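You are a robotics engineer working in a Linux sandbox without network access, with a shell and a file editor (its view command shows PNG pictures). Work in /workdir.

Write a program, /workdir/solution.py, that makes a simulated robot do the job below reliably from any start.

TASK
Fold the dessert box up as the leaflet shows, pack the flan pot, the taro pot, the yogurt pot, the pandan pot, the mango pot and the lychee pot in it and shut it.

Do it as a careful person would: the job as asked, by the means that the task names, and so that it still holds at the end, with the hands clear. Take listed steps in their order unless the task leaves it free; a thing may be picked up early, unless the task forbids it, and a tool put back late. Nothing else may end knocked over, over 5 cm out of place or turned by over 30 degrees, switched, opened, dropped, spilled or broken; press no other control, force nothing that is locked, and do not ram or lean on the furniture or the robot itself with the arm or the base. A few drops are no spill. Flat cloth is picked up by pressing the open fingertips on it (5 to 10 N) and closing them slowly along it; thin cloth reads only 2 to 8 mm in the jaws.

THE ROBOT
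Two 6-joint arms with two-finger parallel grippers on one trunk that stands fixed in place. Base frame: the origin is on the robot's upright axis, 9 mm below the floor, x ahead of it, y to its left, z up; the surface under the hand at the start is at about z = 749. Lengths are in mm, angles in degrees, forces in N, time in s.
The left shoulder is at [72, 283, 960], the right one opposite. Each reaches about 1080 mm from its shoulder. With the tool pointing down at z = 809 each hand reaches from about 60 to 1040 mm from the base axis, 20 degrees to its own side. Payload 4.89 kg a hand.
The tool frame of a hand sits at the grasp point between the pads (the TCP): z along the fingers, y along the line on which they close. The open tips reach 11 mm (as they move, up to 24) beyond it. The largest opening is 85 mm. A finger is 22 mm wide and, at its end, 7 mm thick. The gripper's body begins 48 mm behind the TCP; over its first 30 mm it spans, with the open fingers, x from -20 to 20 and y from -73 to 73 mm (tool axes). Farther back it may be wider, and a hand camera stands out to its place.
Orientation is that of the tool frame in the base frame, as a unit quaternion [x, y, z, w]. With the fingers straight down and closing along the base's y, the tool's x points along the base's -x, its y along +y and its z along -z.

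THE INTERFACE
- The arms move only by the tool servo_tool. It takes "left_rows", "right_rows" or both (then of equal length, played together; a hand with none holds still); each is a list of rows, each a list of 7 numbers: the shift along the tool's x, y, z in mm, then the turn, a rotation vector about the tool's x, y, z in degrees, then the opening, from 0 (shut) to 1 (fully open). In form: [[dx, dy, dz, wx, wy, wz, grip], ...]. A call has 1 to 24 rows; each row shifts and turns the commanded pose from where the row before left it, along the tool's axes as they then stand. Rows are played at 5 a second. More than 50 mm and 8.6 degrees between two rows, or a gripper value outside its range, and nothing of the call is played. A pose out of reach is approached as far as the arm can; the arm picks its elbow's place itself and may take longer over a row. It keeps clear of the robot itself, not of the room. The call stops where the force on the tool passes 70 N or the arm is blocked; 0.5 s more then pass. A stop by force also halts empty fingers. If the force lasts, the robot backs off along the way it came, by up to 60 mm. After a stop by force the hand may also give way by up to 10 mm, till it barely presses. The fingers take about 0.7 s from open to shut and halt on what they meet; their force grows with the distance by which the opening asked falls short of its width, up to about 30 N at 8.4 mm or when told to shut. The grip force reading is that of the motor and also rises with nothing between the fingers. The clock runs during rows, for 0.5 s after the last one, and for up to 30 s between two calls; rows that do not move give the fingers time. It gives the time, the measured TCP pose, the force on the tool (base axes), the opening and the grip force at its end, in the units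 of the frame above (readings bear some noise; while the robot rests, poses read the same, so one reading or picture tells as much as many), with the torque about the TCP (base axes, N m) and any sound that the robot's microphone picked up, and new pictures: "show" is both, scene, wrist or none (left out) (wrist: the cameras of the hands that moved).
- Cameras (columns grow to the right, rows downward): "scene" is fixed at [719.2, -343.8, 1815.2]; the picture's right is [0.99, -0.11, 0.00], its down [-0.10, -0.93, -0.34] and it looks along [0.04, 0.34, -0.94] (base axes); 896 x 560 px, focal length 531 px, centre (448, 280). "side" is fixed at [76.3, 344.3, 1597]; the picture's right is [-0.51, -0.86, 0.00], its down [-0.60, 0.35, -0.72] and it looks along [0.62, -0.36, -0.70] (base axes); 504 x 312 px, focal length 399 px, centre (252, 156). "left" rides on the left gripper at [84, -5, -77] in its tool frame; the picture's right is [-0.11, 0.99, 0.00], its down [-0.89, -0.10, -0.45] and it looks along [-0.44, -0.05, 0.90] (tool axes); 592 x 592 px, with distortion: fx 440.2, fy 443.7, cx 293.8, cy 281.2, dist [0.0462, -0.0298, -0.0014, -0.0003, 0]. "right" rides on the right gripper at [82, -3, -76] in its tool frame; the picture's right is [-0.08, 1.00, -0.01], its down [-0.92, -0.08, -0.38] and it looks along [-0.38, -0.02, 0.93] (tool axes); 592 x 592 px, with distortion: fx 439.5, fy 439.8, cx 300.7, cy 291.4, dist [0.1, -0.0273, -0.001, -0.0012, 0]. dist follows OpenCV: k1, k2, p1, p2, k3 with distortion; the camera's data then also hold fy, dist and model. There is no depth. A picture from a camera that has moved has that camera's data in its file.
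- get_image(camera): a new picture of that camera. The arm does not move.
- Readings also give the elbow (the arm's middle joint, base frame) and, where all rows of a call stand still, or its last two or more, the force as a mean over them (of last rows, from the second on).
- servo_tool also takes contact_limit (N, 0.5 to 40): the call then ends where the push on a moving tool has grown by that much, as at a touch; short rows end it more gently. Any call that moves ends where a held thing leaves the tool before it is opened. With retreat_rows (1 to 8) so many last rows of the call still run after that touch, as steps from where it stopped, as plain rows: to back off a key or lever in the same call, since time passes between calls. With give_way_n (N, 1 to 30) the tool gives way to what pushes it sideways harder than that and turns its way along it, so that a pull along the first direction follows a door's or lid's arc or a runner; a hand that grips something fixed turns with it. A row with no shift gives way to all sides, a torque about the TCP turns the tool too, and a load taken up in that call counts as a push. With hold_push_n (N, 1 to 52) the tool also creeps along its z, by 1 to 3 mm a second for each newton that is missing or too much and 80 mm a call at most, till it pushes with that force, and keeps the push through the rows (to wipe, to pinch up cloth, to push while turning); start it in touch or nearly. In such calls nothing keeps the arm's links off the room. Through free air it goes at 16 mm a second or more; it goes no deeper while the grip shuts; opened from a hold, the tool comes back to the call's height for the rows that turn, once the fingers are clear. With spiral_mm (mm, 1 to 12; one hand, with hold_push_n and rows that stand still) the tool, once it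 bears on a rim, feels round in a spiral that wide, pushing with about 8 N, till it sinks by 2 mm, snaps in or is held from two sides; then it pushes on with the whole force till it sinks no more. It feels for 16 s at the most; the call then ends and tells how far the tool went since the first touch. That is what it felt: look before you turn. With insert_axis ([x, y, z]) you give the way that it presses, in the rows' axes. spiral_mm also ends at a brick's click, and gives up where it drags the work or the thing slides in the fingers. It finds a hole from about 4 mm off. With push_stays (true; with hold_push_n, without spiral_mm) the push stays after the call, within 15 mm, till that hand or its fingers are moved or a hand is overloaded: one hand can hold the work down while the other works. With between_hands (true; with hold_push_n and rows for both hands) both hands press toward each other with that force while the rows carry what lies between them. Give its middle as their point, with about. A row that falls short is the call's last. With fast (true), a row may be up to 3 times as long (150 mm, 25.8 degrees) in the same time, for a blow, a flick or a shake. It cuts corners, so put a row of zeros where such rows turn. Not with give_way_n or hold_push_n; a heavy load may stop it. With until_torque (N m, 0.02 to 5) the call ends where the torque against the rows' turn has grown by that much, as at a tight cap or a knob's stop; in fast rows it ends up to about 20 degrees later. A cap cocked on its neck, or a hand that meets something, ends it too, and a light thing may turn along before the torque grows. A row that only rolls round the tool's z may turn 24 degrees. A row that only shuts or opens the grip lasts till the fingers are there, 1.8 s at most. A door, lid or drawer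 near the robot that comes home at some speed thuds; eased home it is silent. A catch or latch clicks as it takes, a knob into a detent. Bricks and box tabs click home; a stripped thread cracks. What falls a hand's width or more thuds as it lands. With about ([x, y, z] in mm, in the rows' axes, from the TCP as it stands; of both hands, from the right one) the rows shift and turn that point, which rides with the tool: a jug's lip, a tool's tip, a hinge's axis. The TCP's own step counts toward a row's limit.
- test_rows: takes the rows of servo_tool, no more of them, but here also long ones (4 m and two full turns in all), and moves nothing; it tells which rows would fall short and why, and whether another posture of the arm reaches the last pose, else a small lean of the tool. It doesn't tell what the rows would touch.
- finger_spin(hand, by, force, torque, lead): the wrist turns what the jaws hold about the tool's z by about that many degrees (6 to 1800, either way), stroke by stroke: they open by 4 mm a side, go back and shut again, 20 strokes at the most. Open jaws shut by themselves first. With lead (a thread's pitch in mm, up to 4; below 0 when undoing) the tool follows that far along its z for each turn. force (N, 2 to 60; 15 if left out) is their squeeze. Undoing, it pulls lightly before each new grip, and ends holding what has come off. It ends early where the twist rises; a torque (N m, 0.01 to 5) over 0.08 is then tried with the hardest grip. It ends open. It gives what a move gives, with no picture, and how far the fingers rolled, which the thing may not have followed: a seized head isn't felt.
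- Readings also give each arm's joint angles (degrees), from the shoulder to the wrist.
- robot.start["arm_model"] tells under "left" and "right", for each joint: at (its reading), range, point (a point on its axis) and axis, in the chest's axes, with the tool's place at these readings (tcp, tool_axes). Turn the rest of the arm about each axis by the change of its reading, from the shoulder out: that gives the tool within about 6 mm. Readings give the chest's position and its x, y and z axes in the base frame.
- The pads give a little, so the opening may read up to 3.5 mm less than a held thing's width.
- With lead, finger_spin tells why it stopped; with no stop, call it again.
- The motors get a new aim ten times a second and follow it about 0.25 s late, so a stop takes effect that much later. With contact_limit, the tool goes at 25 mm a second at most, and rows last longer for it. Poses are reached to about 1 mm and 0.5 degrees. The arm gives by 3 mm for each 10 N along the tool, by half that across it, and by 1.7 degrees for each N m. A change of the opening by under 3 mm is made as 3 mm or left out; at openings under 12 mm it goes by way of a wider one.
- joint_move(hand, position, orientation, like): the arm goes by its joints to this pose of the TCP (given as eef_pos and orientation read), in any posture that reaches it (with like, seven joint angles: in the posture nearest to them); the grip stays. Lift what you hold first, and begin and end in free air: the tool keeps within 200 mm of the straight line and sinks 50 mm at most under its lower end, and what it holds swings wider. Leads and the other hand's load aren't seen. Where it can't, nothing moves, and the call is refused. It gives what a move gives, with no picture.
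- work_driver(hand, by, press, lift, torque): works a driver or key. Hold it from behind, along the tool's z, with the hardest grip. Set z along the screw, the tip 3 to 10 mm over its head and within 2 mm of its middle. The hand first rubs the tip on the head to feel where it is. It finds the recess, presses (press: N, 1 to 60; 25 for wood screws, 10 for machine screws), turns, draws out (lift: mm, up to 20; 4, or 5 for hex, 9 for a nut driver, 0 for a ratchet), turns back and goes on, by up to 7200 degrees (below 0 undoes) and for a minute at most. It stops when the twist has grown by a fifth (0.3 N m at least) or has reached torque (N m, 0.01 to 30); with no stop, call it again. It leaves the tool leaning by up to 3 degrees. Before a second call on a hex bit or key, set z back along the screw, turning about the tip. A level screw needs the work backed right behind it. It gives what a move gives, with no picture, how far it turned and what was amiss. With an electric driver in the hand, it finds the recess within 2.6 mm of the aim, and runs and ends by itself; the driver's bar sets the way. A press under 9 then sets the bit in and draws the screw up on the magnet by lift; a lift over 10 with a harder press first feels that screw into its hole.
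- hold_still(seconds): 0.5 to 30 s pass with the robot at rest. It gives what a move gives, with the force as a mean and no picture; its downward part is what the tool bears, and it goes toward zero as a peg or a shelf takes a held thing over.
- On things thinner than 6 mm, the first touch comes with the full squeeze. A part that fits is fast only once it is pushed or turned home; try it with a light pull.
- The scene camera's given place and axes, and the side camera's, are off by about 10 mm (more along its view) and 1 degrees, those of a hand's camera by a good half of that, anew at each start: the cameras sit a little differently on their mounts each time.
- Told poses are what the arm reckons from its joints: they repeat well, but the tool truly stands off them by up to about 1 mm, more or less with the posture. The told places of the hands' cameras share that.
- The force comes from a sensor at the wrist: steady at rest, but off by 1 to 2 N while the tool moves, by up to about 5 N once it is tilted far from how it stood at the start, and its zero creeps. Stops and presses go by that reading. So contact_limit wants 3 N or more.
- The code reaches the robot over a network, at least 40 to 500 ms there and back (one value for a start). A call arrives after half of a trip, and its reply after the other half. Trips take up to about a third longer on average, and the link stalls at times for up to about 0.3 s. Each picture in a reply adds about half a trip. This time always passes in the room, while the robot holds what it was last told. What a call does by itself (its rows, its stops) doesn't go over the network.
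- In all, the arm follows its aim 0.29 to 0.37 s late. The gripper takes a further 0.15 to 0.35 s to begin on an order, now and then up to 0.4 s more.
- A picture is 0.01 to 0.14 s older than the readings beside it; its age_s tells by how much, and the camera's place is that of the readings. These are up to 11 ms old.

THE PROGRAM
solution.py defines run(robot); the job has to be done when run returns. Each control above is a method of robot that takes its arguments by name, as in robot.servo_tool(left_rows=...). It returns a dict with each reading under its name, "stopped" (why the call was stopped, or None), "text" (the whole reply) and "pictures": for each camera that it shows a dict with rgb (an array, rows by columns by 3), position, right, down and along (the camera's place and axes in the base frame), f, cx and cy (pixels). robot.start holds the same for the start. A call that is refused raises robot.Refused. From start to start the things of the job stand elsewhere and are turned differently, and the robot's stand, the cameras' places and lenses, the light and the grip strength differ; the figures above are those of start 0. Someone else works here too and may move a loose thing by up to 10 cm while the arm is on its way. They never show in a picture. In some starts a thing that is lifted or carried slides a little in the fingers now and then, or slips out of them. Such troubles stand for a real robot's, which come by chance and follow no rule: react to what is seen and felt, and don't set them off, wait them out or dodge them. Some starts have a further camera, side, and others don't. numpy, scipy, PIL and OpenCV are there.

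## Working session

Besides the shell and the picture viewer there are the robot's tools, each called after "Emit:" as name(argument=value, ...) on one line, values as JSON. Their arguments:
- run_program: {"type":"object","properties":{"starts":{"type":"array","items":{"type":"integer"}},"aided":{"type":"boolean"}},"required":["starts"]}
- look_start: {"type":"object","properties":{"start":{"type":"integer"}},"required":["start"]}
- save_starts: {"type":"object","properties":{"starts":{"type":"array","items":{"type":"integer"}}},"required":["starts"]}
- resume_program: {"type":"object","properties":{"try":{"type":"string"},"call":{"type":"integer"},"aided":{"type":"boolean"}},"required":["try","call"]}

Start 0 reads:
t: 0.0
left_eef_pos: [615.2, 334.9, 1065.0]
left_orientation: [-0.001, 1.0, 0.0, 0.0]
left_contact_force: [0.0, 0.0, 0.0]
left_torque: [0.0, 0.0, 0.0]
left_finger_gap: 85.1
left_finger_force: 0.0
left_joint angles: [-5.1, 8.2, 0.0, 92.6, 100.8, 90.0, -5.0]
left_elbow: [121.0, 418.0, 1380.9]
right_eef_pos: [673.6, -207.5, 1014.5]
right_orientation: [0.0, 1.0, 0.0, 0.001]
right_contact_force: [0.0, 0.0, 0.0]
right_torque: [0.0, 0.0, 0.0]
right_finger_gap: 85.1
right_finger_force: 0.1
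right_joint angles: [7.2, 21.5, 0.0, 83.2, 104.8, 90.0, 7.2]
right_elbow: [213.9, -393.9, 1356.0]
chest position: [0.1, 0.1, 959.9]
chest axes: [[1.0, 0.0004, 0.0], [-0.0004, 1.0, 0.0], [0.0, 0.0, 1.0]]
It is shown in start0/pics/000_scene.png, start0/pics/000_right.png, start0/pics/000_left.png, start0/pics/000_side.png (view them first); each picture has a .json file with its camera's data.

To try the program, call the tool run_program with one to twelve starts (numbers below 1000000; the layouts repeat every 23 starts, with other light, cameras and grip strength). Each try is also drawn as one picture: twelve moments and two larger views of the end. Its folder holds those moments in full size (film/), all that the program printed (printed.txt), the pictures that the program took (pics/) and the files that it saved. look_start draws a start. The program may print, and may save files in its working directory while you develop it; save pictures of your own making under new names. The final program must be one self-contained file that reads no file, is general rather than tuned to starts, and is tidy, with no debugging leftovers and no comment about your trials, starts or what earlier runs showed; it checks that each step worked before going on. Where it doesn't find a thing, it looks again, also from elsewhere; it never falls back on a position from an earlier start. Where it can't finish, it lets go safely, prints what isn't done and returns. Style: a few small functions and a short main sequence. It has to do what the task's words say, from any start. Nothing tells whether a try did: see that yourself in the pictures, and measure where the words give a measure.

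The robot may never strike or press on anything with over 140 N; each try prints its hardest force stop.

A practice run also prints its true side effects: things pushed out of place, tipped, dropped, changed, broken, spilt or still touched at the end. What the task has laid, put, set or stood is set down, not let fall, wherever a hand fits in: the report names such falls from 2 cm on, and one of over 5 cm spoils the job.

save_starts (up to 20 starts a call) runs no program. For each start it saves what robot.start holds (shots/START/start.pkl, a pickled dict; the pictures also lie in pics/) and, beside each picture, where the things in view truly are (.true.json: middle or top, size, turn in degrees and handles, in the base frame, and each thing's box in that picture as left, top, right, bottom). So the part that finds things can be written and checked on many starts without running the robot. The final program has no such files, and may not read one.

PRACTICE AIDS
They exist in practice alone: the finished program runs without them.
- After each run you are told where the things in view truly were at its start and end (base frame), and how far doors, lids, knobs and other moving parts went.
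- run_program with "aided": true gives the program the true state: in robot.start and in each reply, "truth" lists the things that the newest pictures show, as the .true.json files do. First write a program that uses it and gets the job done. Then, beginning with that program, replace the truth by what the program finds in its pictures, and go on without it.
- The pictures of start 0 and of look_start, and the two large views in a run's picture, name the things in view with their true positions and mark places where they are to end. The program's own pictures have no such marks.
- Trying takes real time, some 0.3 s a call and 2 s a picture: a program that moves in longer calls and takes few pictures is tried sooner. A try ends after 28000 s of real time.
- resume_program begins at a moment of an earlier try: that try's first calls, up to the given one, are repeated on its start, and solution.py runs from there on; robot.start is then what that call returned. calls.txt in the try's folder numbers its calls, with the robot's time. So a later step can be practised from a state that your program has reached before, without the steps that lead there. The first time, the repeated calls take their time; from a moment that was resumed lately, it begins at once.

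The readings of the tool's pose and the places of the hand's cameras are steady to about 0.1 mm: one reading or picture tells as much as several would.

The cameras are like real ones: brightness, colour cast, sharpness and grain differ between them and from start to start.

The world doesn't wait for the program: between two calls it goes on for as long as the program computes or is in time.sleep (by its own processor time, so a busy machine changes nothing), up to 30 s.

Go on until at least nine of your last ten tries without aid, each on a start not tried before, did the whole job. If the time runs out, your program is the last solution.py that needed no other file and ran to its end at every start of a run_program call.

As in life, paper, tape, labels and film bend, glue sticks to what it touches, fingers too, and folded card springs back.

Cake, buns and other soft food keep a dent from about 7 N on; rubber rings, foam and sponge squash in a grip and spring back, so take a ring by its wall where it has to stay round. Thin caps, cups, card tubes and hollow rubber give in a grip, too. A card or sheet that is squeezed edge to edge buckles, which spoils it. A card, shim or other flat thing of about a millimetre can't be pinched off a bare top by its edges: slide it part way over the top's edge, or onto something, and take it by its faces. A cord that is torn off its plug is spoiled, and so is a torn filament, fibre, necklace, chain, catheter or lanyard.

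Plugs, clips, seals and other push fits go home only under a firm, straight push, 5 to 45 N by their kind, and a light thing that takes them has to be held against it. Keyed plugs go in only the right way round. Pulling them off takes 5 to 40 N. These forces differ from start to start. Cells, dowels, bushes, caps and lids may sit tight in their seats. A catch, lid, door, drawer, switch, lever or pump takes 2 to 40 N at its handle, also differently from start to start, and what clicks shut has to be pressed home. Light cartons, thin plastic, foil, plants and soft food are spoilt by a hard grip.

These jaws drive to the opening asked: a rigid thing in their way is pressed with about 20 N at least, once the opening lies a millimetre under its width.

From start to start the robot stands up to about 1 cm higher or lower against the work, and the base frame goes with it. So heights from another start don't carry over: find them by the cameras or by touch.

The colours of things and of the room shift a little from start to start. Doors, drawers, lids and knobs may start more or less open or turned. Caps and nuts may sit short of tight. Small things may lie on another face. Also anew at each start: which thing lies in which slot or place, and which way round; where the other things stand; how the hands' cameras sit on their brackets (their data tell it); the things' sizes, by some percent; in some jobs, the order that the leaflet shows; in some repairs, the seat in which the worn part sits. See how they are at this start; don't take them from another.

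```bash
cd /workdir; ls -laR . | head -50; cat start0/pics/*.json; nproc; free -g; python3 -c "import cv2, scipy, numpy; print(cv2.__version__, scipy.__version__, numpy.__version__)"; pip list 2>/dev/null
```

```text
.:
total 16
drwxr-xr-x  4 agent agent 4096 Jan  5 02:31 .
drwxr-xr-x 22 root  root  4096 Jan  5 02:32 ..
drwxr-xr-x  2 agent agent 4096 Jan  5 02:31 pics
drwxr-xr-x  3 agent agent 4096 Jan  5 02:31 start0

./pics:
total 8
drwxr-xr-x 2 agent agent 4096 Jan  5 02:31 .
drwxr-xr-x 4 agent agent 4096 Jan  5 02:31 ..

./start0:
total 12
drwxr-xr-x 3 agent agent 4096 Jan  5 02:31 .
drwxr-xr-x 4 agent agent 4096 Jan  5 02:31 ..
drwxr-xr-x 2 agent agent 4096 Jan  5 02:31 pics

./start0/pics:
total 1884
drwxr-xr-x 2 agent agent   4096 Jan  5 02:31 .
drwxr-xr-x 3 agent agent   4096 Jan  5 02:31 ..
-rw-r--r-- 1 agent agent    278 Jan  1  1970 000_left.json
-rw-r--r-- 1 agent agent 396405 Jan  1  1970 000_left.png
-rw-r--r-- 1 agent agent    273 Jan  1  1970 000_right.json
-rw-r--r-- 1 agent agent 439914 Jan  1  1970 000_right.png
-rw-r--r-- 1 agent agent    197 Jan  1  1970 000_scene.json
-rw-r--r-- 1 agent agent 770714 Jan  1  1970 000_scene.png
-rw-r--r-- 1 agent agent    194 Jan  1  1970 000_side.json
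-rw-r--r-- 1 agent agent 288999 Jan  1  1970 000_side.png
{"position": [531.9, 329.4, 1143.1], "right": [0.1124, 0.9937, -0.0057], "down": [0.8898, -0.0982, 0.4456], "along": [0.4422, -0.0552, -0.8952], "f": 440.2, "cx": 293.8, "cy": 281.2, "fy": 443.7, "dist": [0.0462, -0.0298, -0.0014, -0.0003, 0], "model": "radial", "age_s": 0.043}{"position": [591.4, -209.5, 1090.4], "right": [0.0763, 0.997, 0.0126], "down": [0.9216, -0.0753, 0.3809], "along": [0.3807, -0.0175, -0.9245], "f": 439.5, "cx": 300.7, "cy": 291.4, "fy": 439.8, "dist": [0.1, -0.0273, -0.001, -0.0012, 0], "model": "radial", "age_s": 0.029}{"position": [719.2, -343.8, 1815.2], "right": [0.9943, -0.1066, 0.0], "down": [-0.1001, -0.9342, -0.3424], "along": [0.0365, 0.3404, -0.9396], "f": 531.3, "cx": 448.0, "cy": 280.0, "age_s": 0.095}{"position": [76.3, 344.3, 1597.0], "right": [-0.5061, -0.8625, 0.0], "down": [-0.5996, 0.3518, -0.7189], "along": [0.62, -0.3638, -0.6952], "f": 399.3, "cx": 252.0, "cy": 156.0, "age_s": 0.067}2
               total        used        free      shared  buff/cache   available
Mem:               3           0           3           0           0           3
Swap:              0           0           0
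4.12.0 1.16.1 2.3.5
```

View /workdir/start0/pics/000_scene.png

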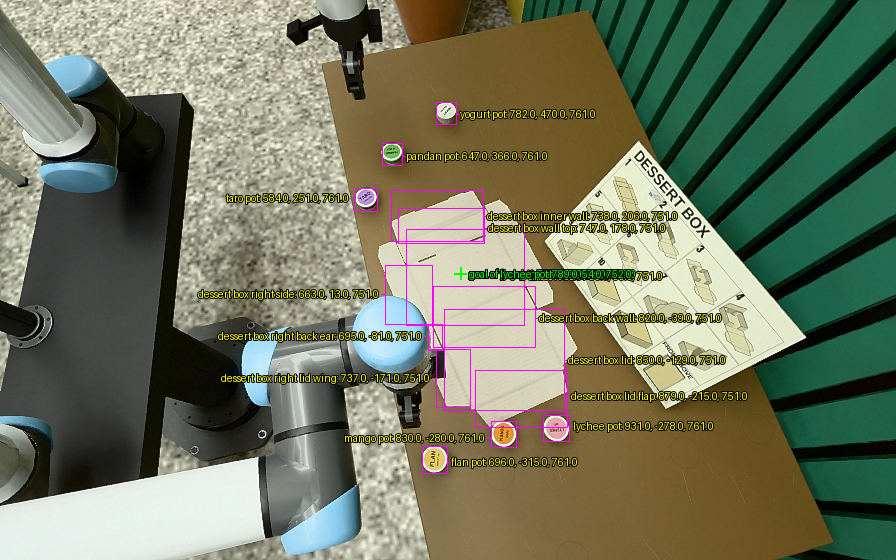

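View /workdir/start0/pics/000_right.png

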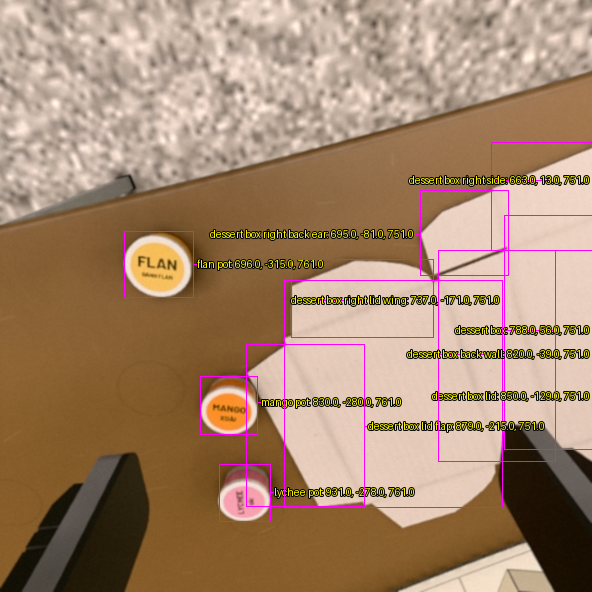

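View /workdir/start0/pics/000_left.png

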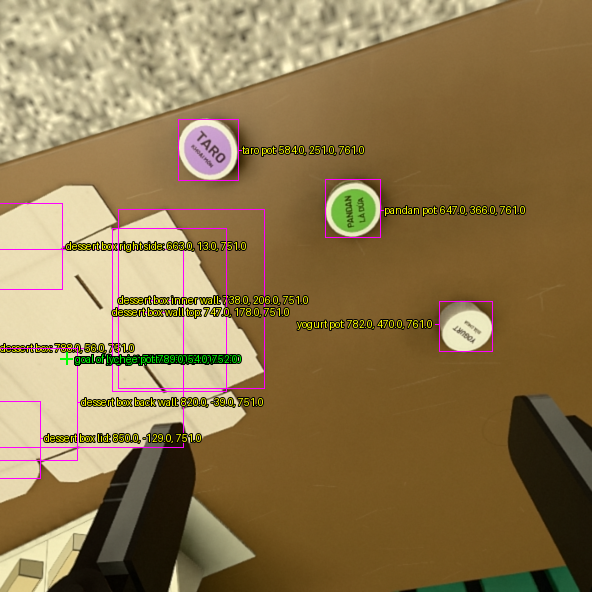

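View /workdir/start0/pics/000_side.png

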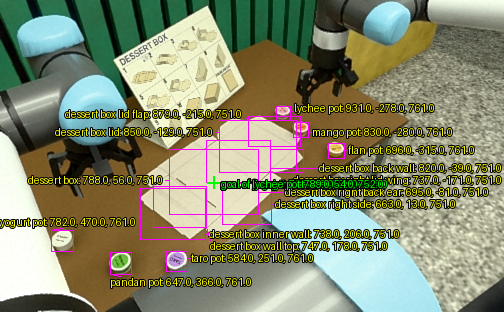

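Emit:
save_starts(starts=[0,1,2,3,4,5,6,7,8,9,10,11,12,13,14,15,16,17,18,19])

```text
shots/0: start.pkl, pics/000_scene.true.json, pics/000_right.true.json, pics/000_left.true.json, pics/000_side.true.json
shots/1: start.pkl, pics/000_scene.true.json, pics/000_right.true.json, pics/000_left.true.json, pics/000_side.true.json
shots/2: start.pkl, pics/000_scene.true.json, pics/000_right.true.json, pics/000_left.true.json, pics/000_side.true.json
shots/3: start.pkl, pics/000_scene.true.json, pics/000_right.true.json, pics/000_left.true.json, pics/000_side.true.json
shots/4: start.pkl, pics/000_scene.true.json, pics/000_right.true.json, pics/000_left.true.json, pics/000_side.true.json
shots/5: start.pkl, pics/000_scene.true.json, pics/000_right.true.json, pics/000_left.true.json, pics/000_side.true.json
shots/6: start.pkl, pics/000_scene.true.json, pics/000_right.true.json, pics/000_left.true.json, pics/000_side.true.json
shots/7: start.pkl, pics/000_scene.true.json, pics/000_right.true.json, pics/000_left.true.json, pics/000_side.true.json
shots/8: start.pkl, pics/000_scene.true.json, pics/000_right.true.json, pics/000_left.true.json, pics/000_side.true.json
shots/9: start.pkl, pics/000_scene.true.json, pics/000_right.true.json, pics/000_left.true.json, pics/000_side.true.json
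shots/10: start.pkl, pics/000_scene.true.json, pics/000_right.true.json, pics/000_left.true.json, pics/000_side.true.json
shots/11: start.pkl, pics/000_scene.true.json, pics/000_right.true.json, pics/000_left.true.json, pics/000_side.true.json
shots/12: start.pkl, pics/000_scene.true.json, pics/000_right.true.json, pics/000_left.true.json, pics/000_side.true.json
shots/13: start.pkl, pics/000_scene.true.json, pics/000_right.true.json, pics/000_left.true.json, pics/000_side.true.json
shots/14: start.pkl, pics/000_scene.true.json, pics/000_right.true.json, pics/000_left.true.json, pics/000_side.true.json
shots/15: start.pkl, pics/000_scene.true.json, pics/000_right.true.json, pics/000_left.true.json, pics/000_side.true.json
shots/16: start.pkl, pics/000_scene.true.json, pics/000_right.true.json, pics/000_left.true.json, pics/000_side.true.json
shots/17: start.pkl, pics/000_scene.true.json, pics/000_right.true.json, pics/000_left.true.json, pics/000_side.true.json
shots/18: start.pkl, pics/000_scene.true.json, pics/000_right.true.json, pics/000_left.true.json, pics/000_side.true.json
shots/19: start.pkl, pics/000_scene.true.json, pics/000_right.true.json, pics/000_left.true.json, pics/000_side.true.json
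```

```bash
cd /workdir; ls -R shots | head -40; cat shots/0/pics/*scene*.true.json 2>/dev/null || find shots/0 -name '*.true.json' | head
```

```text
shots:
0
1
10
11
12
13
14
15
16
17
18
19
2
3
4
5
6
7
8
9

shots/0:
pics
start.pkl

shots/0/pics:
000_left.json
000_left.png
000_left.true.json
000_right.json
000_right.png
000_right.true.json
000_scene.json
000_scene.png
000_scene.true.json
000_side.json
000_side.png
000_side.true.json

{"time_s": 0.0, "things": [{"name": "dessert box", "centre": [788.0, 56.0, 751.0], "size": [212.0, 148.0, 3.0], "yaw": -161.0, "tilt": 0, "foot_top_z": [749.0, 752.0], "box": [406, 229, 524, 325]}, {"name": "flan pot", "centre": [696.0, -315.0, 761.0], "size": [47.0, 47.0, 24.0], "yaw": 79.0, "tilt": 0, "foot_top_z": [749.0, 773.0], "box": [422, 446, 447, 473]}, {"name": "dessert box inside", "top": [789.0, 54.0, 752.0], "size": [186.0, 111.0], "yaw": -161.0}, {"name": "taro pot", "centre": [584.0, 251.0, 761.0], "size": [47.0, 47.0, 24.0], "yaw": 36.0, "tilt": 0, "foot_top_z": [749.0, 773.0], "box": [355, 188, 377, 211]}, {"name": "yogurt pot", "centre": [782.0, 470.0, 761.0], "size": [47.0, 47.0, 24.0], "yaw": -134.0, "tilt": 0, "foot_top_z": [749.0, 773.0], "box": [436, 102, 456, 124]}, {"name": "pandan pot", "centre": [647.0, 366.0, 761.0], "size": [47.0, 47.0, 24.0], "yaw": -178.0, "tilt": 0, "foot_top_z": [749.0, 773.0], "box": [382, 143, 402, 165]}, {"name": "mango pot", "centre": [830.0, -280.0, 761.0], "size": [47.0, 47.0, 24.0], "yaw": 77.0, "tilt": 0, "foot_top_z": [749.0, 773.0], "box": [491, 421, 516, 447]}, {"name": "lychee pot", "centre": [931.0, -278.0, 761.0], "size": [47.0, 47.0, 24.0], "yaw": 177.0, "tilt": 0, "foot_top_z": [749.0, 773.0], "box": [543, 415, 569, 441]}, {"name": "dessert box right lid wing", "centre": [737.0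, -171.0, 751.0], "handles": [[725.0, -189.0, 751.0]], "moves": "turns", "axis": [-0.32, 0.95, 0.0], "pivot": [754.0, -162.0, 751.0], "now": 0.0, "shut_open": [90.0, 0.0], "box": [436, 349, 470, 407]}, {"name": "dessert box right back ear", "centre": [695.0, -81.0, 751.0], "handles": [[706.0, -101.0, 751.0]], "moves": "turns", "axis": [-0.95, -0.32, 0.0], "pivot": [685.0, -54.0, 751.0], "now": 0.0, "shut_open": [90.0, 0.0], "box": [428, 324, 442, 350]}, {"name": "dessert box lid", "centre": [850.0, -129.0, 751.0], "moves": "turns", "axis": [-0.95, -0.32, 0.0], "pivot": [828.0, -64.0, 751.0], "now": -0.0, "shut_open": [90.0, 0.0], "box": [444, 309, 564, 410]}, {"name": "dessert box lid flap", "centre": [879.0, -215.0, 751.0], "handles": [[884.0, -229.0, 751.0]], "moves": "turns", "axis": [-0.95, -0.32, 0.0], "pivot": [872.0, -195.0, 751.0], "now": 0.0, "shut_open": [90.0, 0.0], "box": [475, 370, 567, 427]}, {"name": "dessert box right side", "centre": [663.0, 13.0, 751.0], "moves": "turns", "axis": [-0.32, 0.95, 0.0], "pivot": [688.0, 22.0, 751.0], "now": 0.0, "shut_open": [90.0, 0.0], "box": [385, 265, 432, 324]}, {"name": "dessert box back wall", "centre": [820.0, -39.0, 751.0], "moves": "turns", "axis": [-0.95, -0.32, 0.0], "pivot": [812.0, -15.0, 751.0], "now": -0.0, "shut_open": [90.0, 0.0], "box": [433, 286, 535, 347]}, {"name": "dessert box inner wall", "centre": [738.0, 206.0, 751.0], "handles": [[732.0, 222.0, 751.0]], "moves": "turns", "axis": [0.95, 0.32, 0.0], "pivot": [746.0, 181.0, 751.0], "now": -0.0, "shut_open": [90.0, 0.0], "box": [391, 190, 483, 241]}, {"name": "dessert box wall top", "centre": [747.0, 178.0, 751.0], "moves": "turns", "axis": [0.95, 0.32, 0.0], "pivot": [748.0, 175.0, 751.0], "now": -0.0, "shut_open": [90.0, 0.0], "box": [398, 208, 484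, 243]}]}
```

Emit:
save_starts(starts=[20,21,22,23,24,25,26,27,28,29,30,31,32,33,34,35,36,37,38,39])

```text
shots/20: start.pkl, pics/000_scene.true.json, pics/000_right.true.json, pics/000_left.true.json, pics/000_side.true.json
shots/21: start.pkl, pics/000_scene.true.json, pics/000_right.true.json, pics/000_left.true.json, pics/000_side.true.json
shots/22: start.pkl, pics/000_scene.true.json, pics/000_right.true.json, pics/000_left.true.json, pics/000_side.true.json
shots/23: start.pkl, pics/000_scene.true.json, pics/000_right.true.json, pics/000_left.true.json, pics/000_side.true.json
shots/24: start.pkl, pics/000_scene.true.json, pics/000_right.true.json, pics/000_left.true.json, pics/000_side.true.json
shots/25: start.pkl, pics/000_scene.true.json, pics/000_right.true.json, pics/000_left.true.json, pics/000_side.true.json
shots/26: start.pkl, pics/000_scene.true.json, pics/000_right.true.json, pics/000_left.true.json, pics/000_side.true.json
shots/27: start.pkl, pics/000_scene.true.json, pics/000_right.true.json, pics/000_left.true.json, pics/000_side.true.json
shots/28: start.pkl, pics/000_scene.true.json, pics/000_right.true.json, pics/000_left.true.json, pics/000_side.true.json
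shots/29: start.pkl, pics/000_scene.true.json, pics/000_right.true.json, pics/000_left.true.json, pics/000_side.true.json
shots/30: start.pkl, pics/000_scene.true.json, pics/000_right.true.json, pics/000_left.true.json, pics/000_side.true.json
shots/31: start.pkl, pics/000_scene.true.json, pics/000_right.true.json, pics/000_left.true.json, pics/000_side.true.json
shots/32: start.pkl, pics/000_scene.true.json, pics/000_right.true.json, pics/000_left.true.json, pics/000_side.true.json
shots/33: start.pkl, pics/000_scene.true.json, pics/000_right.true.json, pics/000_left.true.json, pics/000_side.true.json
shots/34: start.pkl, pics/000_scene.true.json, pics/000_right.true.json, pics/000_left.true.json, pics/000_side.true.json
shots/35: start.pkl, pics/000_scene.true.json, pics/000_right.true.json, pics/000_left.true.json, pics/000_side.true.json
shots/36: start.pkl, pics/000_scene.true.json, pics/000_right.true.json, pics/000_left.true.json, pics/000_side.true.json
shots/37: start.pkl, pics/000_scene.true.json, pics/000_right.true.json, pics/000_left.true.json, pics/000_side.true.json
shots/38: start.pkl, pics/000_scene.true.json, pics/000_right.true.json, pics/000_left.true.json, pics/000_side.true.json
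shots/39: start.pkl, pics/000_scene.true.json, pics/000_right.true.json, pics/000_left.true.json, pics/000_side.true.json
```

```bash
cd /workdir; cat > /tmp/a.py <<'E'
import pickle, json, glob
s=pickle.load(open('shots/0/start.pkl','rb'))
for k,v in s.items():
    if k!='pictures': print(k, v)
for k,v in s['pictures'].items(): print(k,{a:b for a,b in v.items() if a!='rgb'})
for i in range(20):
    T={}
    for f in glob.glob(f'shots/{i}/pics/*.true.json'):
        for t in json.load(open(f))['things']: T[t['name']]=t
    b=T['dessert box']
    print(i,b['centre'],b['size'],b['yaw'],b['foot_top_z'],T['dessert box inside']['size'],[ (T[n]['centre'][:2]) for n in T if 'pot' in n], T['flan pot']['size'])
    if i==0:
        for n in T: print(T[n])
names=set()
for f in glob.glob(f'shots/*/pics/*.true.json'):
    for t in json.load(open(f))['things']: names.add(t['name'])
print(names)
E
python3 /tmp/a.py
```

```text
stopped None
text t: 0.0
left_eef_pos: [615.2, 334.9, 1065.0]
left_orientation: [-0.001, 1.0, 0.0, 0.0]
left_contact_force: [0.0, 0.0, 0.0]
left_torque: [0.0, 0.0, 0.0]
left_finger_gap: 85.1
left_finger_force: 0.0
left_joint angles: [-5.1, 8.2, 0.0, 92.6, 100.8, 90.0, -5.0]
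left_elbow: [121.0, 418.0, 1380.9]
right_eef_pos: [673.6, -207.5, 1014.5]
right_orientation: [0.0, 1.0, 0.0, 0.001]
right_contact_force: [0.0, 0.0, 0.0]
right_torque: [0.0, 0.0, 0.0]
right_finger_gap: 85.1
right_finger_force: 0.1
right_joint angles: [7.2, 21.5, 0.0, 83.2, 104.8, 90.0, 7.2]
right_elbow: [213.9, -393.9, 1356.0]
chest position: [0.1, 0.1, 959.9]
chest axes: [[1.0, 0.0004, 0.0], [-0.0004, 1.0, 0.0], [0.0, 0.0, 1.0]]
t 0.0
left_eef_pos [615.2, 334.9, 1065.0]
left_orientation [-0.001, 1.0, 0.0, 0.0]
left_contact_force [0.0, 0.0, 0.0]
left_torque [0.0, 0.0, 0.0]
left_finger_gap 85.1
left_finger_force 0.0
left_joint angles [-5.1, 8.2, 0.0, 92.6, 100.8, 90.0, -5.0]
left_elbow [121.0, 418.0, 1380.9]
right_eef_pos [673.6, -207.5, 1014.5]
right_orientation [0.0, 1.0, 0.0, 0.001]
right_contact_force [0.0, 0.0, 0.0]
right_torque [0.0, 0.0, 0.0]
right_finger_gap 85.1
right_finger_force 0.1
right_joint angles [7.2, 21.5, 0.0, 83.2, 104.8, 90.0, 7.2]
right_elbow [213.9, -393.9, 1356.0]
chest position [0.1, 0.1, 959.9]
chest axes [[1.0, 0.0004, 0.0], [-0.0004, 1.0, 0.0], [0.0, 0.0, 1.0]]
arm_model {'left': {'at': [-5.06, 8.19, 0.0, 92.63, 100.84, 89.99, -5.02], 'range': [[-170.0, 170.0], [-95.0, 112.0], [0.0, 0.0], [2.0, 164.0], [-66.0, 273.0], [-170.0, 170.0], [-175.0, 175.0]], 'point': [[60.0, 420.0, 0.0], [72.2, 282.5, 0.0], [72.2, 282.5, 0.0], [121.0, 418.4, 420.7], [504.5, 452.3, 347.1], [515.7, 325.8, 347.1], [615.3, 334.6, 247.1]], 'axis': [[0.0, 0.0, -1.0], [-0.0882, 0.9961, 0.0], [0.0, 0.0, 0.0], [-0.0882, 0.9961, 0.0], [0.0882, -0.9961, 0.0], [0.9961, 0.0882, 0.0002], [-0.0003, 0.0001, 1.0]], 'slides': [False, False, False, False, False, False, False], 'tcp': [615.4, 334.6, 105.0], 'tool_axes': [[-1.0, -0.0007, -0.0003], [-0.0007, 1.0, -0.0001], [0.0003, -0.0001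, -1.0]]}, 'right': {'at': [7.19, 21.46, 0.0, 83.18, 104.76, 90.02, 7.17], 'range': [[-170.0, 170.0], [-95.0, 112.0], [0.0, 0.0], [2.0, 164.0], [-66.0, 273.0], [-170.0, 170.0], [-175.0, 175.0]], 'point': [[60.0, -420.0, 0.0], [42.7, -283.1, 0.0], [42.7, -283.1, 0.0], [213.4, -393.6, 395.5], [589.7, -346.2, 296.4], [573.8, -220.2, 296.4], [673.2, -207.7, 196.6]], 'axis': [[0.0, 0.0, 1.0], [-0.1251, 0.9921, 0.0], [0.0, 0.0, 0.0], [-0.1251, 0.9921, 0.0], [0.1251, -0.9921, 0.0], [-0.9921, -0.1251, -0.002], [0.002, 0.0, -1.0]], 'slides': [False, False, False, False, False, False, False], 'tcp': [673.5, -207.7, 54.6], 'tool_axes': [[-1.0, -0.0002, -0.002], [-0.0002, 1.0, 0.0], [0.002, 0.0, -1.0]]}}
scene {'position': array([ 719.2, -343.8, 1815.2]), 'right': array([ 0.9943, -0.1066,  0.    ]), 'down': array([-0.1001, -0.9342, -0.3424]), 'along': array([ 0.0365,  0.3404, -0.9396]), 'f': 531.3, 'cx': 448.0, 'cy': 280.0, 'age_s': 0.095}
right {'position': array([ 591.4, -209.5, 1090.4]), 'right': array([0.0763, 0.997 , 0.0126]), 'down': array([ 0.9216, -0.0753,  0.3809]), 'along': array([ 0.3807, -0.0175, -0.9245]), 'f': 439.5, 'cx': 300.7, 'cy': 291.4, 'fy': 439.8, 'dist': array([ 0.1   , -0.0273, -0.001 , -0.0012,  0.    ]), 'model': 'radial', 'age_s': 0.029}
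left {'position': array([ 531.9,  329.4, 1143.1]), 'right': array([ 0.1124,  0.9937, -0.0057]), 'down': array([ 0.8898, -0.0982,  0.4456]), 'along': array([ 0.4422, -0.0552, -0.8952]), 'f': 440.2, 'cx': 293.8, 'cy': 281.2, 'fy': 443.7, 'dist': array([ 0.0462, -0.0298, -0.0014, -0.0003,  0.    ]), 'model': 'radial', 'age_s': 0.043}
side {'position': array([  76.3,  344.3, 1597. ]), 'right': array([-0.5061, -0.8625,  0.    ]), 'down': array([-0.5996,  0.3518, -0.7189]), 'along': array([ 0.62  , -0.3638, -0.6952]), 'f': 399.3, 'cx': 252.0, 'cy': 156.0, 'age_s': 0.067}
0 [788.0, 56.0, 751.0] [212.0, 148.0, 3.0] -161.0 [749.0, 752.0] [186.0, 111.0] [[696.0, -315.0], [584.0, 251.0], [782.0, 470.0], [647.0, 366.0], [830.0, -280.0], [931.0, -278.0]] [47.0, 47.0, 24.0]
{'name': 'dessert box', 'centre': [788.0, 56.0, 751.0], 'size': [212.0, 148.0, 3.0], 'yaw': -161.0, 'tilt': 0, 'foot_top_z': [749.0, 752.0], 'box': [-17, 249, 183, 447]}
{'name': 'flan pot', 'centre': [696.0, -315.0, 761.0], 'size': [47.0, 47.0, 24.0], 'yaw': 79.0, 'tilt': 0, 'foot_top_z': [749.0, 773.0]}
{'name': 'dessert box inside', 'top': [789.0, 54.0, 752.0], 'size': [186.0, 111.0], 'yaw': -161.0}
{'name': 'taro pot', 'centre': [584.0, 251.0, 761.0], 'size': [47.0, 47.0, 24.0], 'yaw': 36.0, 'tilt': 0, 'foot_top_z': [749.0, 773.0], 'box': [178, 119, 238, 180]}
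{'name': 'yogurt pot', 'centre': [782.0, 470.0, 761.0], 'size': [47.0, 47.0, 24.0], 'yaw': -134.0, 'tilt': 0, 'foot_top_z': [749.0, 773.0], 'box': [439, 301, 492, 351]}
{'name': 'pandan pot', 'centre': [647.0, 366.0, 761.0], 'size': [47.0, 47.0, 24.0], 'yaw': -178.0, 'tilt': 0, 'foot_top_z': [749.0, 773.0], 'box': [325, 179, 380, 237]}
{'name': 'mango pot', 'centre': [830.0, -280.0, 761.0], 'size': [47.0, 47.0, 24.0], 'yaw': 77.0, 'tilt': 0, 'foot_top_z': [749.0, 773.0]}
{'name': 'lychee pot', 'centre': [931.0, -278.0, 761.0], 'size': [47.0, 47.0, 24.0], 'yaw': 177.0, 'tilt': 0, 'foot_top_z': [749.0, 773.0]}
{'name': 'dessert box right lid wing', 'centre': [737.0, -171.0, 751.0], 'handles': [[725.0, -189.0, 751.0]], 'moves': 'turns', 'axis': [-0.32, 0.95, 0.0], 'pivot': [754.0, -162.0, 751.0], 'now': 0.0, 'shut_open': [90.0, 0.0]}
{'name': 'dessert box right back ear', 'centre': [695.0, -81.0, 751.0], 'handles': [[706.0, -101.0, 751.0]], 'moves': 'turns', 'axis': [-0.95, -0.32, 0.0], 'pivot': [685.0, -54.0, 751.0], 'now': 0.0, 'shut_open': [90.0, 0.0]}
{'name': 'dessert box lid', 'centre': [850.0, -129.0, 751.0], 'moves': 'turns', 'axis': [-0.95, -0.32, 0.0], 'pivot': [828.0, -64.0, 751.0], 'now': -0.0, 'shut_open': [90.0, 0.0], 'box': [-17, 401, 40, 478]}
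{'name': 'dessert box lid flap', 'centre': [879.0, -215.0, 751.0], 'handles': [[884.0, -229.0, 751.0]], 'moves': 'turns', 'axis': [-0.95, -0.32, 0.0], 'pivot': [872.0, -195.0, 751.0], 'now': 0.0, 'shut_open': [90.0, 0.0]}
{'name': 'dessert box right side', 'centre': [663.0, 13.0, 751.0], 'moves': 'turns', 'axis': [-0.32, 0.95, 0.0], 'pivot': [688.0, 22.0, 751.0], 'now': 0.0, 'shut_open': [90.0, 0.0], 'box': [-17, 203, 62, 289]}
{'name': 'dessert box back wall', 'centre': [820.0, -39.0, 751.0], 'moves': 'turns', 'axis': [-0.95, -0.32, 0.0], 'pivot': [812.0, -15.0, 751.0], 'now': -0.0, 'shut_open': [90.0, 0.0], 'box': [-17, 348, 77, 460]}
{'name': 'dessert box inner wall', 'centre': [738.0, 206.0, 751.0], 'handles': [[732.0, 222.0, 751.0]], 'moves': 'turns', 'axis': [0.95, 0.32, 0.0], 'pivot': [746.0, 181.0, 751.0], 'now': -0.0, 'shut_open': [90.0, 0.0], 'box': [118, 209, 264, 388]}
{'name': 'dessert box wall top', 'centre': [747.0, 178.0, 751.0], 'moves': 'turns', 'axis': [0.95, 0.32, 0.0], 'pivot': [748.0, 175.0, 751.0], 'now': -0.0, 'shut_open': [90.0, 0.0], 'box': [112, 228, 226, 391]}
1 [782.0, 123.0, 739.0] [204.0, 147.0, 3.0] -173.0 [738.0, 741.0] [177.0, 110.0] [[639.0, 277.0], [1025.0, -379.0], [721.0, -250.0], [694.0, 408.0], [825.0, -269.0], [841.0, 520.0]] [53.0, 53.0, 23.0]
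2 [802.0, 145.0, 735.0] [212.0, 160.0, 3.0] 179.0 [733.0, 736.0] [185.0, 123.0] [[1027.0, -151.0], [597.0, 230.0], [773.0, -315.0], [817.0, 434.0], [635.0, 329.0], [979.0, -259.0]] [45.0, 45.0, 24.0]
3 [770.0, -167.0, 732.0] [188.0, 161.0, 3.0] 149.0 [731.0, 734.0] [161.0, 124.0] [[987.0, 59.0], [612.0, -479.0], [722.0, -590.0], [1018.0, -624.0], [793.0, 104.0], [817.0, 231.0]] [50.0, 50.0, 25.0]
4 [808.0, 219.0, 738.0] [206.0, 153.0, 3.0] 176.0 [737.0, 740.0] [179.0, 116.0] [[979.0, -1.0], [907.0, -181.0], [706.0, -175.0], [795.0, 634.0], [686.0, 625.0], [871.0, 536.0]] [47.0, 47.0, 25.0]
5 [745.0, 86.0, 749.0] [197.0, 146.0, 3.0] -179.0 [747.0, 750.0] [170.0, 109.0] [[864.0, 311.0], [1004.0, -367.0], [767.0, 504.0], [782.0, -376.0], [740.0, -295.0], [705.0, 376.0]] [50.0, 50.0, 25.0]
6 [746.0, -188.0, 745.0] [198.0, 159.0, 3.0] 177.0 [744.0, 747.0] [171.0, 122.0] [[769.0, 230.0], [601.0, -584.0], [764.0, -659.0], [664.0, -696.0], [966.0, -10.0], [828.0, 85.0]] [49.0, 49.0, 25.0]
7 [762.0, 18.0, 735.0] [212.0, 161.0, 3.0] 169.0 [734.0, 737.0] [185.0, 124.0] [[697.0, -361.0], [836.0, 301.0], [984.0, 250.0], [939.0, -393.0], [666.0, 263.0], [1020.0, -211.0]] [46.0, 46.0, 23.0]
8 [794.0, 6.0, 737.0] [205.0, 155.0, 3.0] -166.0 [736.0, 739.0] [179.0, 118.0] [[833.0, -483.0], [919.0, -401.0], [765.0, 305.0], [939.0, 282.0], [758.0, -396.0], [902.0, 429.0]] [51.0, 51.0, 23.0]
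9 [759.0, 36.0, 740.0] [206.0, 158.0, 3.0] -168.0 [738.0, 741.0] [180.0, 121.0] [[1024.0, 144.0], [798.0, 301.0], [997.0, 246.0], [754.0, -338.0], [739.0, -410.0], [763.0, -521.0]] [47.0, 47.0, 22.0]
10 [769.0, -149.0, 738.0] [199.0, 158.0, 3.0] -158.0 [736.0, 739.0] [172.0, 122.0] [[607.0, -623.0], [928.0, -476.0], [671.0, -476.0], [1030.0, 162.0], [822.0, 188.0], [776.0, 263.0]] [46.0, 46.0, 24.0]
11 [820.0, 108.0, 733.0] [197.0, 161.0, 3.0] 159.0 [732.0, 735.0] [170.0, 124.0] [[705.0, 389.0], [631.0, 299.0], [1018.0, -241.0], [1013.0, -443.0], [819.0, -362.0], [855.0, 405.0]] [46.0, 46.0, 23.0]
12 [760.0, 3.0, 743.0] [204.0, 150.0, 3.0] -151.0 [741.0, 744.0] [178.0, 113.0] [[766.0, 347.0], [904.0, -407.0], [703.0, -388.0], [647.0, 279.0], [980.0, 210.0], [1027.0, -334.0]] [48.0, 48.0, 25.0]
13 [761.0, -253.0, 746.0] [197.0, 156.0, 3.0] 144.0 [745.0, 748.0] [170.0, 119.0] [[926.0, 147.0], [666.0, 112.0], [868.0, -566.0], [528.0, -619.0], [783.0, -665.0], [820.0, 44.0]] [50.0, 50.0, 24.0]
14 [824.0, -179.0, 732.0] [209.0, 148.0, 3.0] 140.0 [731.0, 734.0] [182.0, 111.0] [[848.0, 38.0], [723.0, 49.0], [857.0, -574.0], [714.0, -612.0], [972.0, 4.0], [685.0, -525.0]] [49.0, 49.0, 26.0]
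15 [829.0, -3.0, 738.0] [203.0, 157.0, 3.0] 143.0 [736.0, 739.0] [177.0, 120.0] [[775.0, 369.0], [852.0, 356.0], [717.0, -452.0], [649.0, 320.0], [911.0, -429.0], [763.0, -323.0]] [49.0, 49.0, 23.0]
16 [747.0, -94.0, 734.0] [180.0, 160.0, 3.0] -161.0 [732.0, 735.0] [153.0, 124.0] [[605.0, -421.0], [889.0, 206.0], [735.0, -515.0], [940.0, -430.0], [919.0, 67.0], [776.0, 153.0]] [46.0, 46.0, 25.0]
17 [790.0, 76.0, 747.0] [207.0, 143.0, 3.0] 161.0 [745.0, 748.0] [180.0, 106.0] [[1067.0, 394.0], [721.0, -320.0], [922.0, 417.0], [750.0, 382.0], [840.0, -314.0], [997.0, -287.0]] [51.0, 51.0, 23.0]
18 [782.0, 43.0, 740.0] [195.0, 154.0, 3.0] -163.0 [739.0, 742.0] [168.0, 117.0] [[664.0, -397.0], [749.0, 408.0], [977.0, -420.0], [918.0, 249.0], [702.0, -296.0], [914.0, 380.0]] [48.0, 48.0, 23.0]
19 [782.0, 355.0, 743.0] [189.0, 159.0, 3.0] 141.0 [741.0, 744.0] [162.0, 122.0] [[669.0, -38.0], [890.0, -47.0], [729.0, 632.0], [836.0, 660.0], [1046.0, 450.0], [728.0, -89.0]] [48.0, 48.0, 25.0]
{'dessert box left back ear', 'dessert box left side', 'dessert box wall top', 'dessert box lid flap', 'dessert box lid', 'pandan pot', 'dessert box back wall', 'mango pot', 'dessert box right front ear', 'taro pot', 'dessert box right lid wing', 'dessert box right back ear', 'dessert box left lid wing', 'dessert box front wall', 'dessert box inside', 'lychee pot', 'flan pot', 'dessert box right side', 'yogurt pot', 'dessert box', 'dessert box left front ear', 'dessert box inner wall'}
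```

View /workdir/shots/0/pics/000_scene.png

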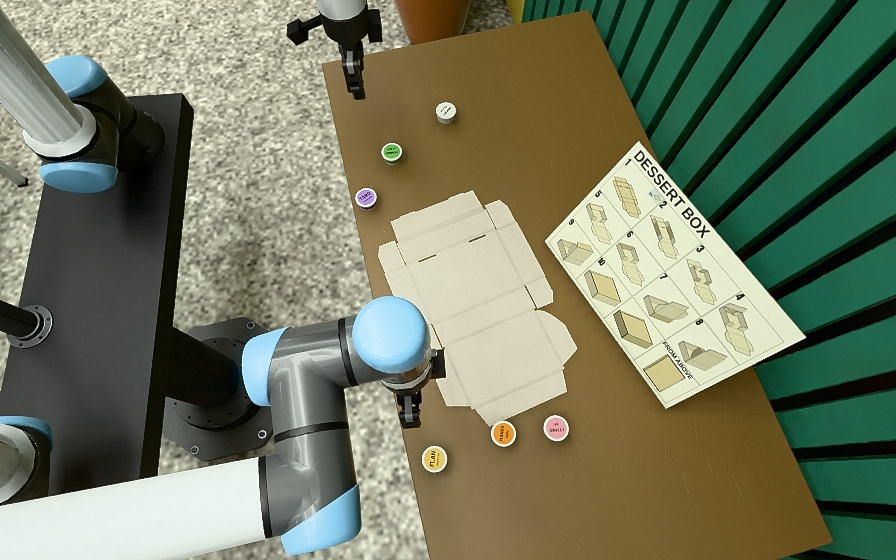

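```bash
cd /workdir; mkdir -p tmp; cat > /tmp/a.py <<'E'
import cv2, numpy as np
for k in range(2):
    ims=[]
    for i in range(12*k,12*k+12):
        im=cv2.resize(cv2.imread(f'shots/{i}/pics/000_scene.png'),(640,400),interpolation=cv2.INTER_AREA)
        cv2.putText(im,str(i),(5,25),0,0.9,(0,0,255),2)
        ims.append(im)
    cv2.imwrite(f'tmp/m{k}.png',np.vstack([np.hstack(ims[j*3:j*3+3]) for j in range(4)]))
im=cv2.imread('shots/0/pics/000_scene.png')
H=cv2.getPerspectiveTransform(np.float32([[639,142],[806,338],[667,408],[545,241]]),np.float32([[0,0],[1200,0],[1200,900],[0,900]]))
cv2.imwrite('tmp/leaf.png',cv2.warpPerspective(im,H,(1200,900),flags=cv2.INTER_CUBIC))
E
python3 /tmp/a.py
```

```text
(no output)
```

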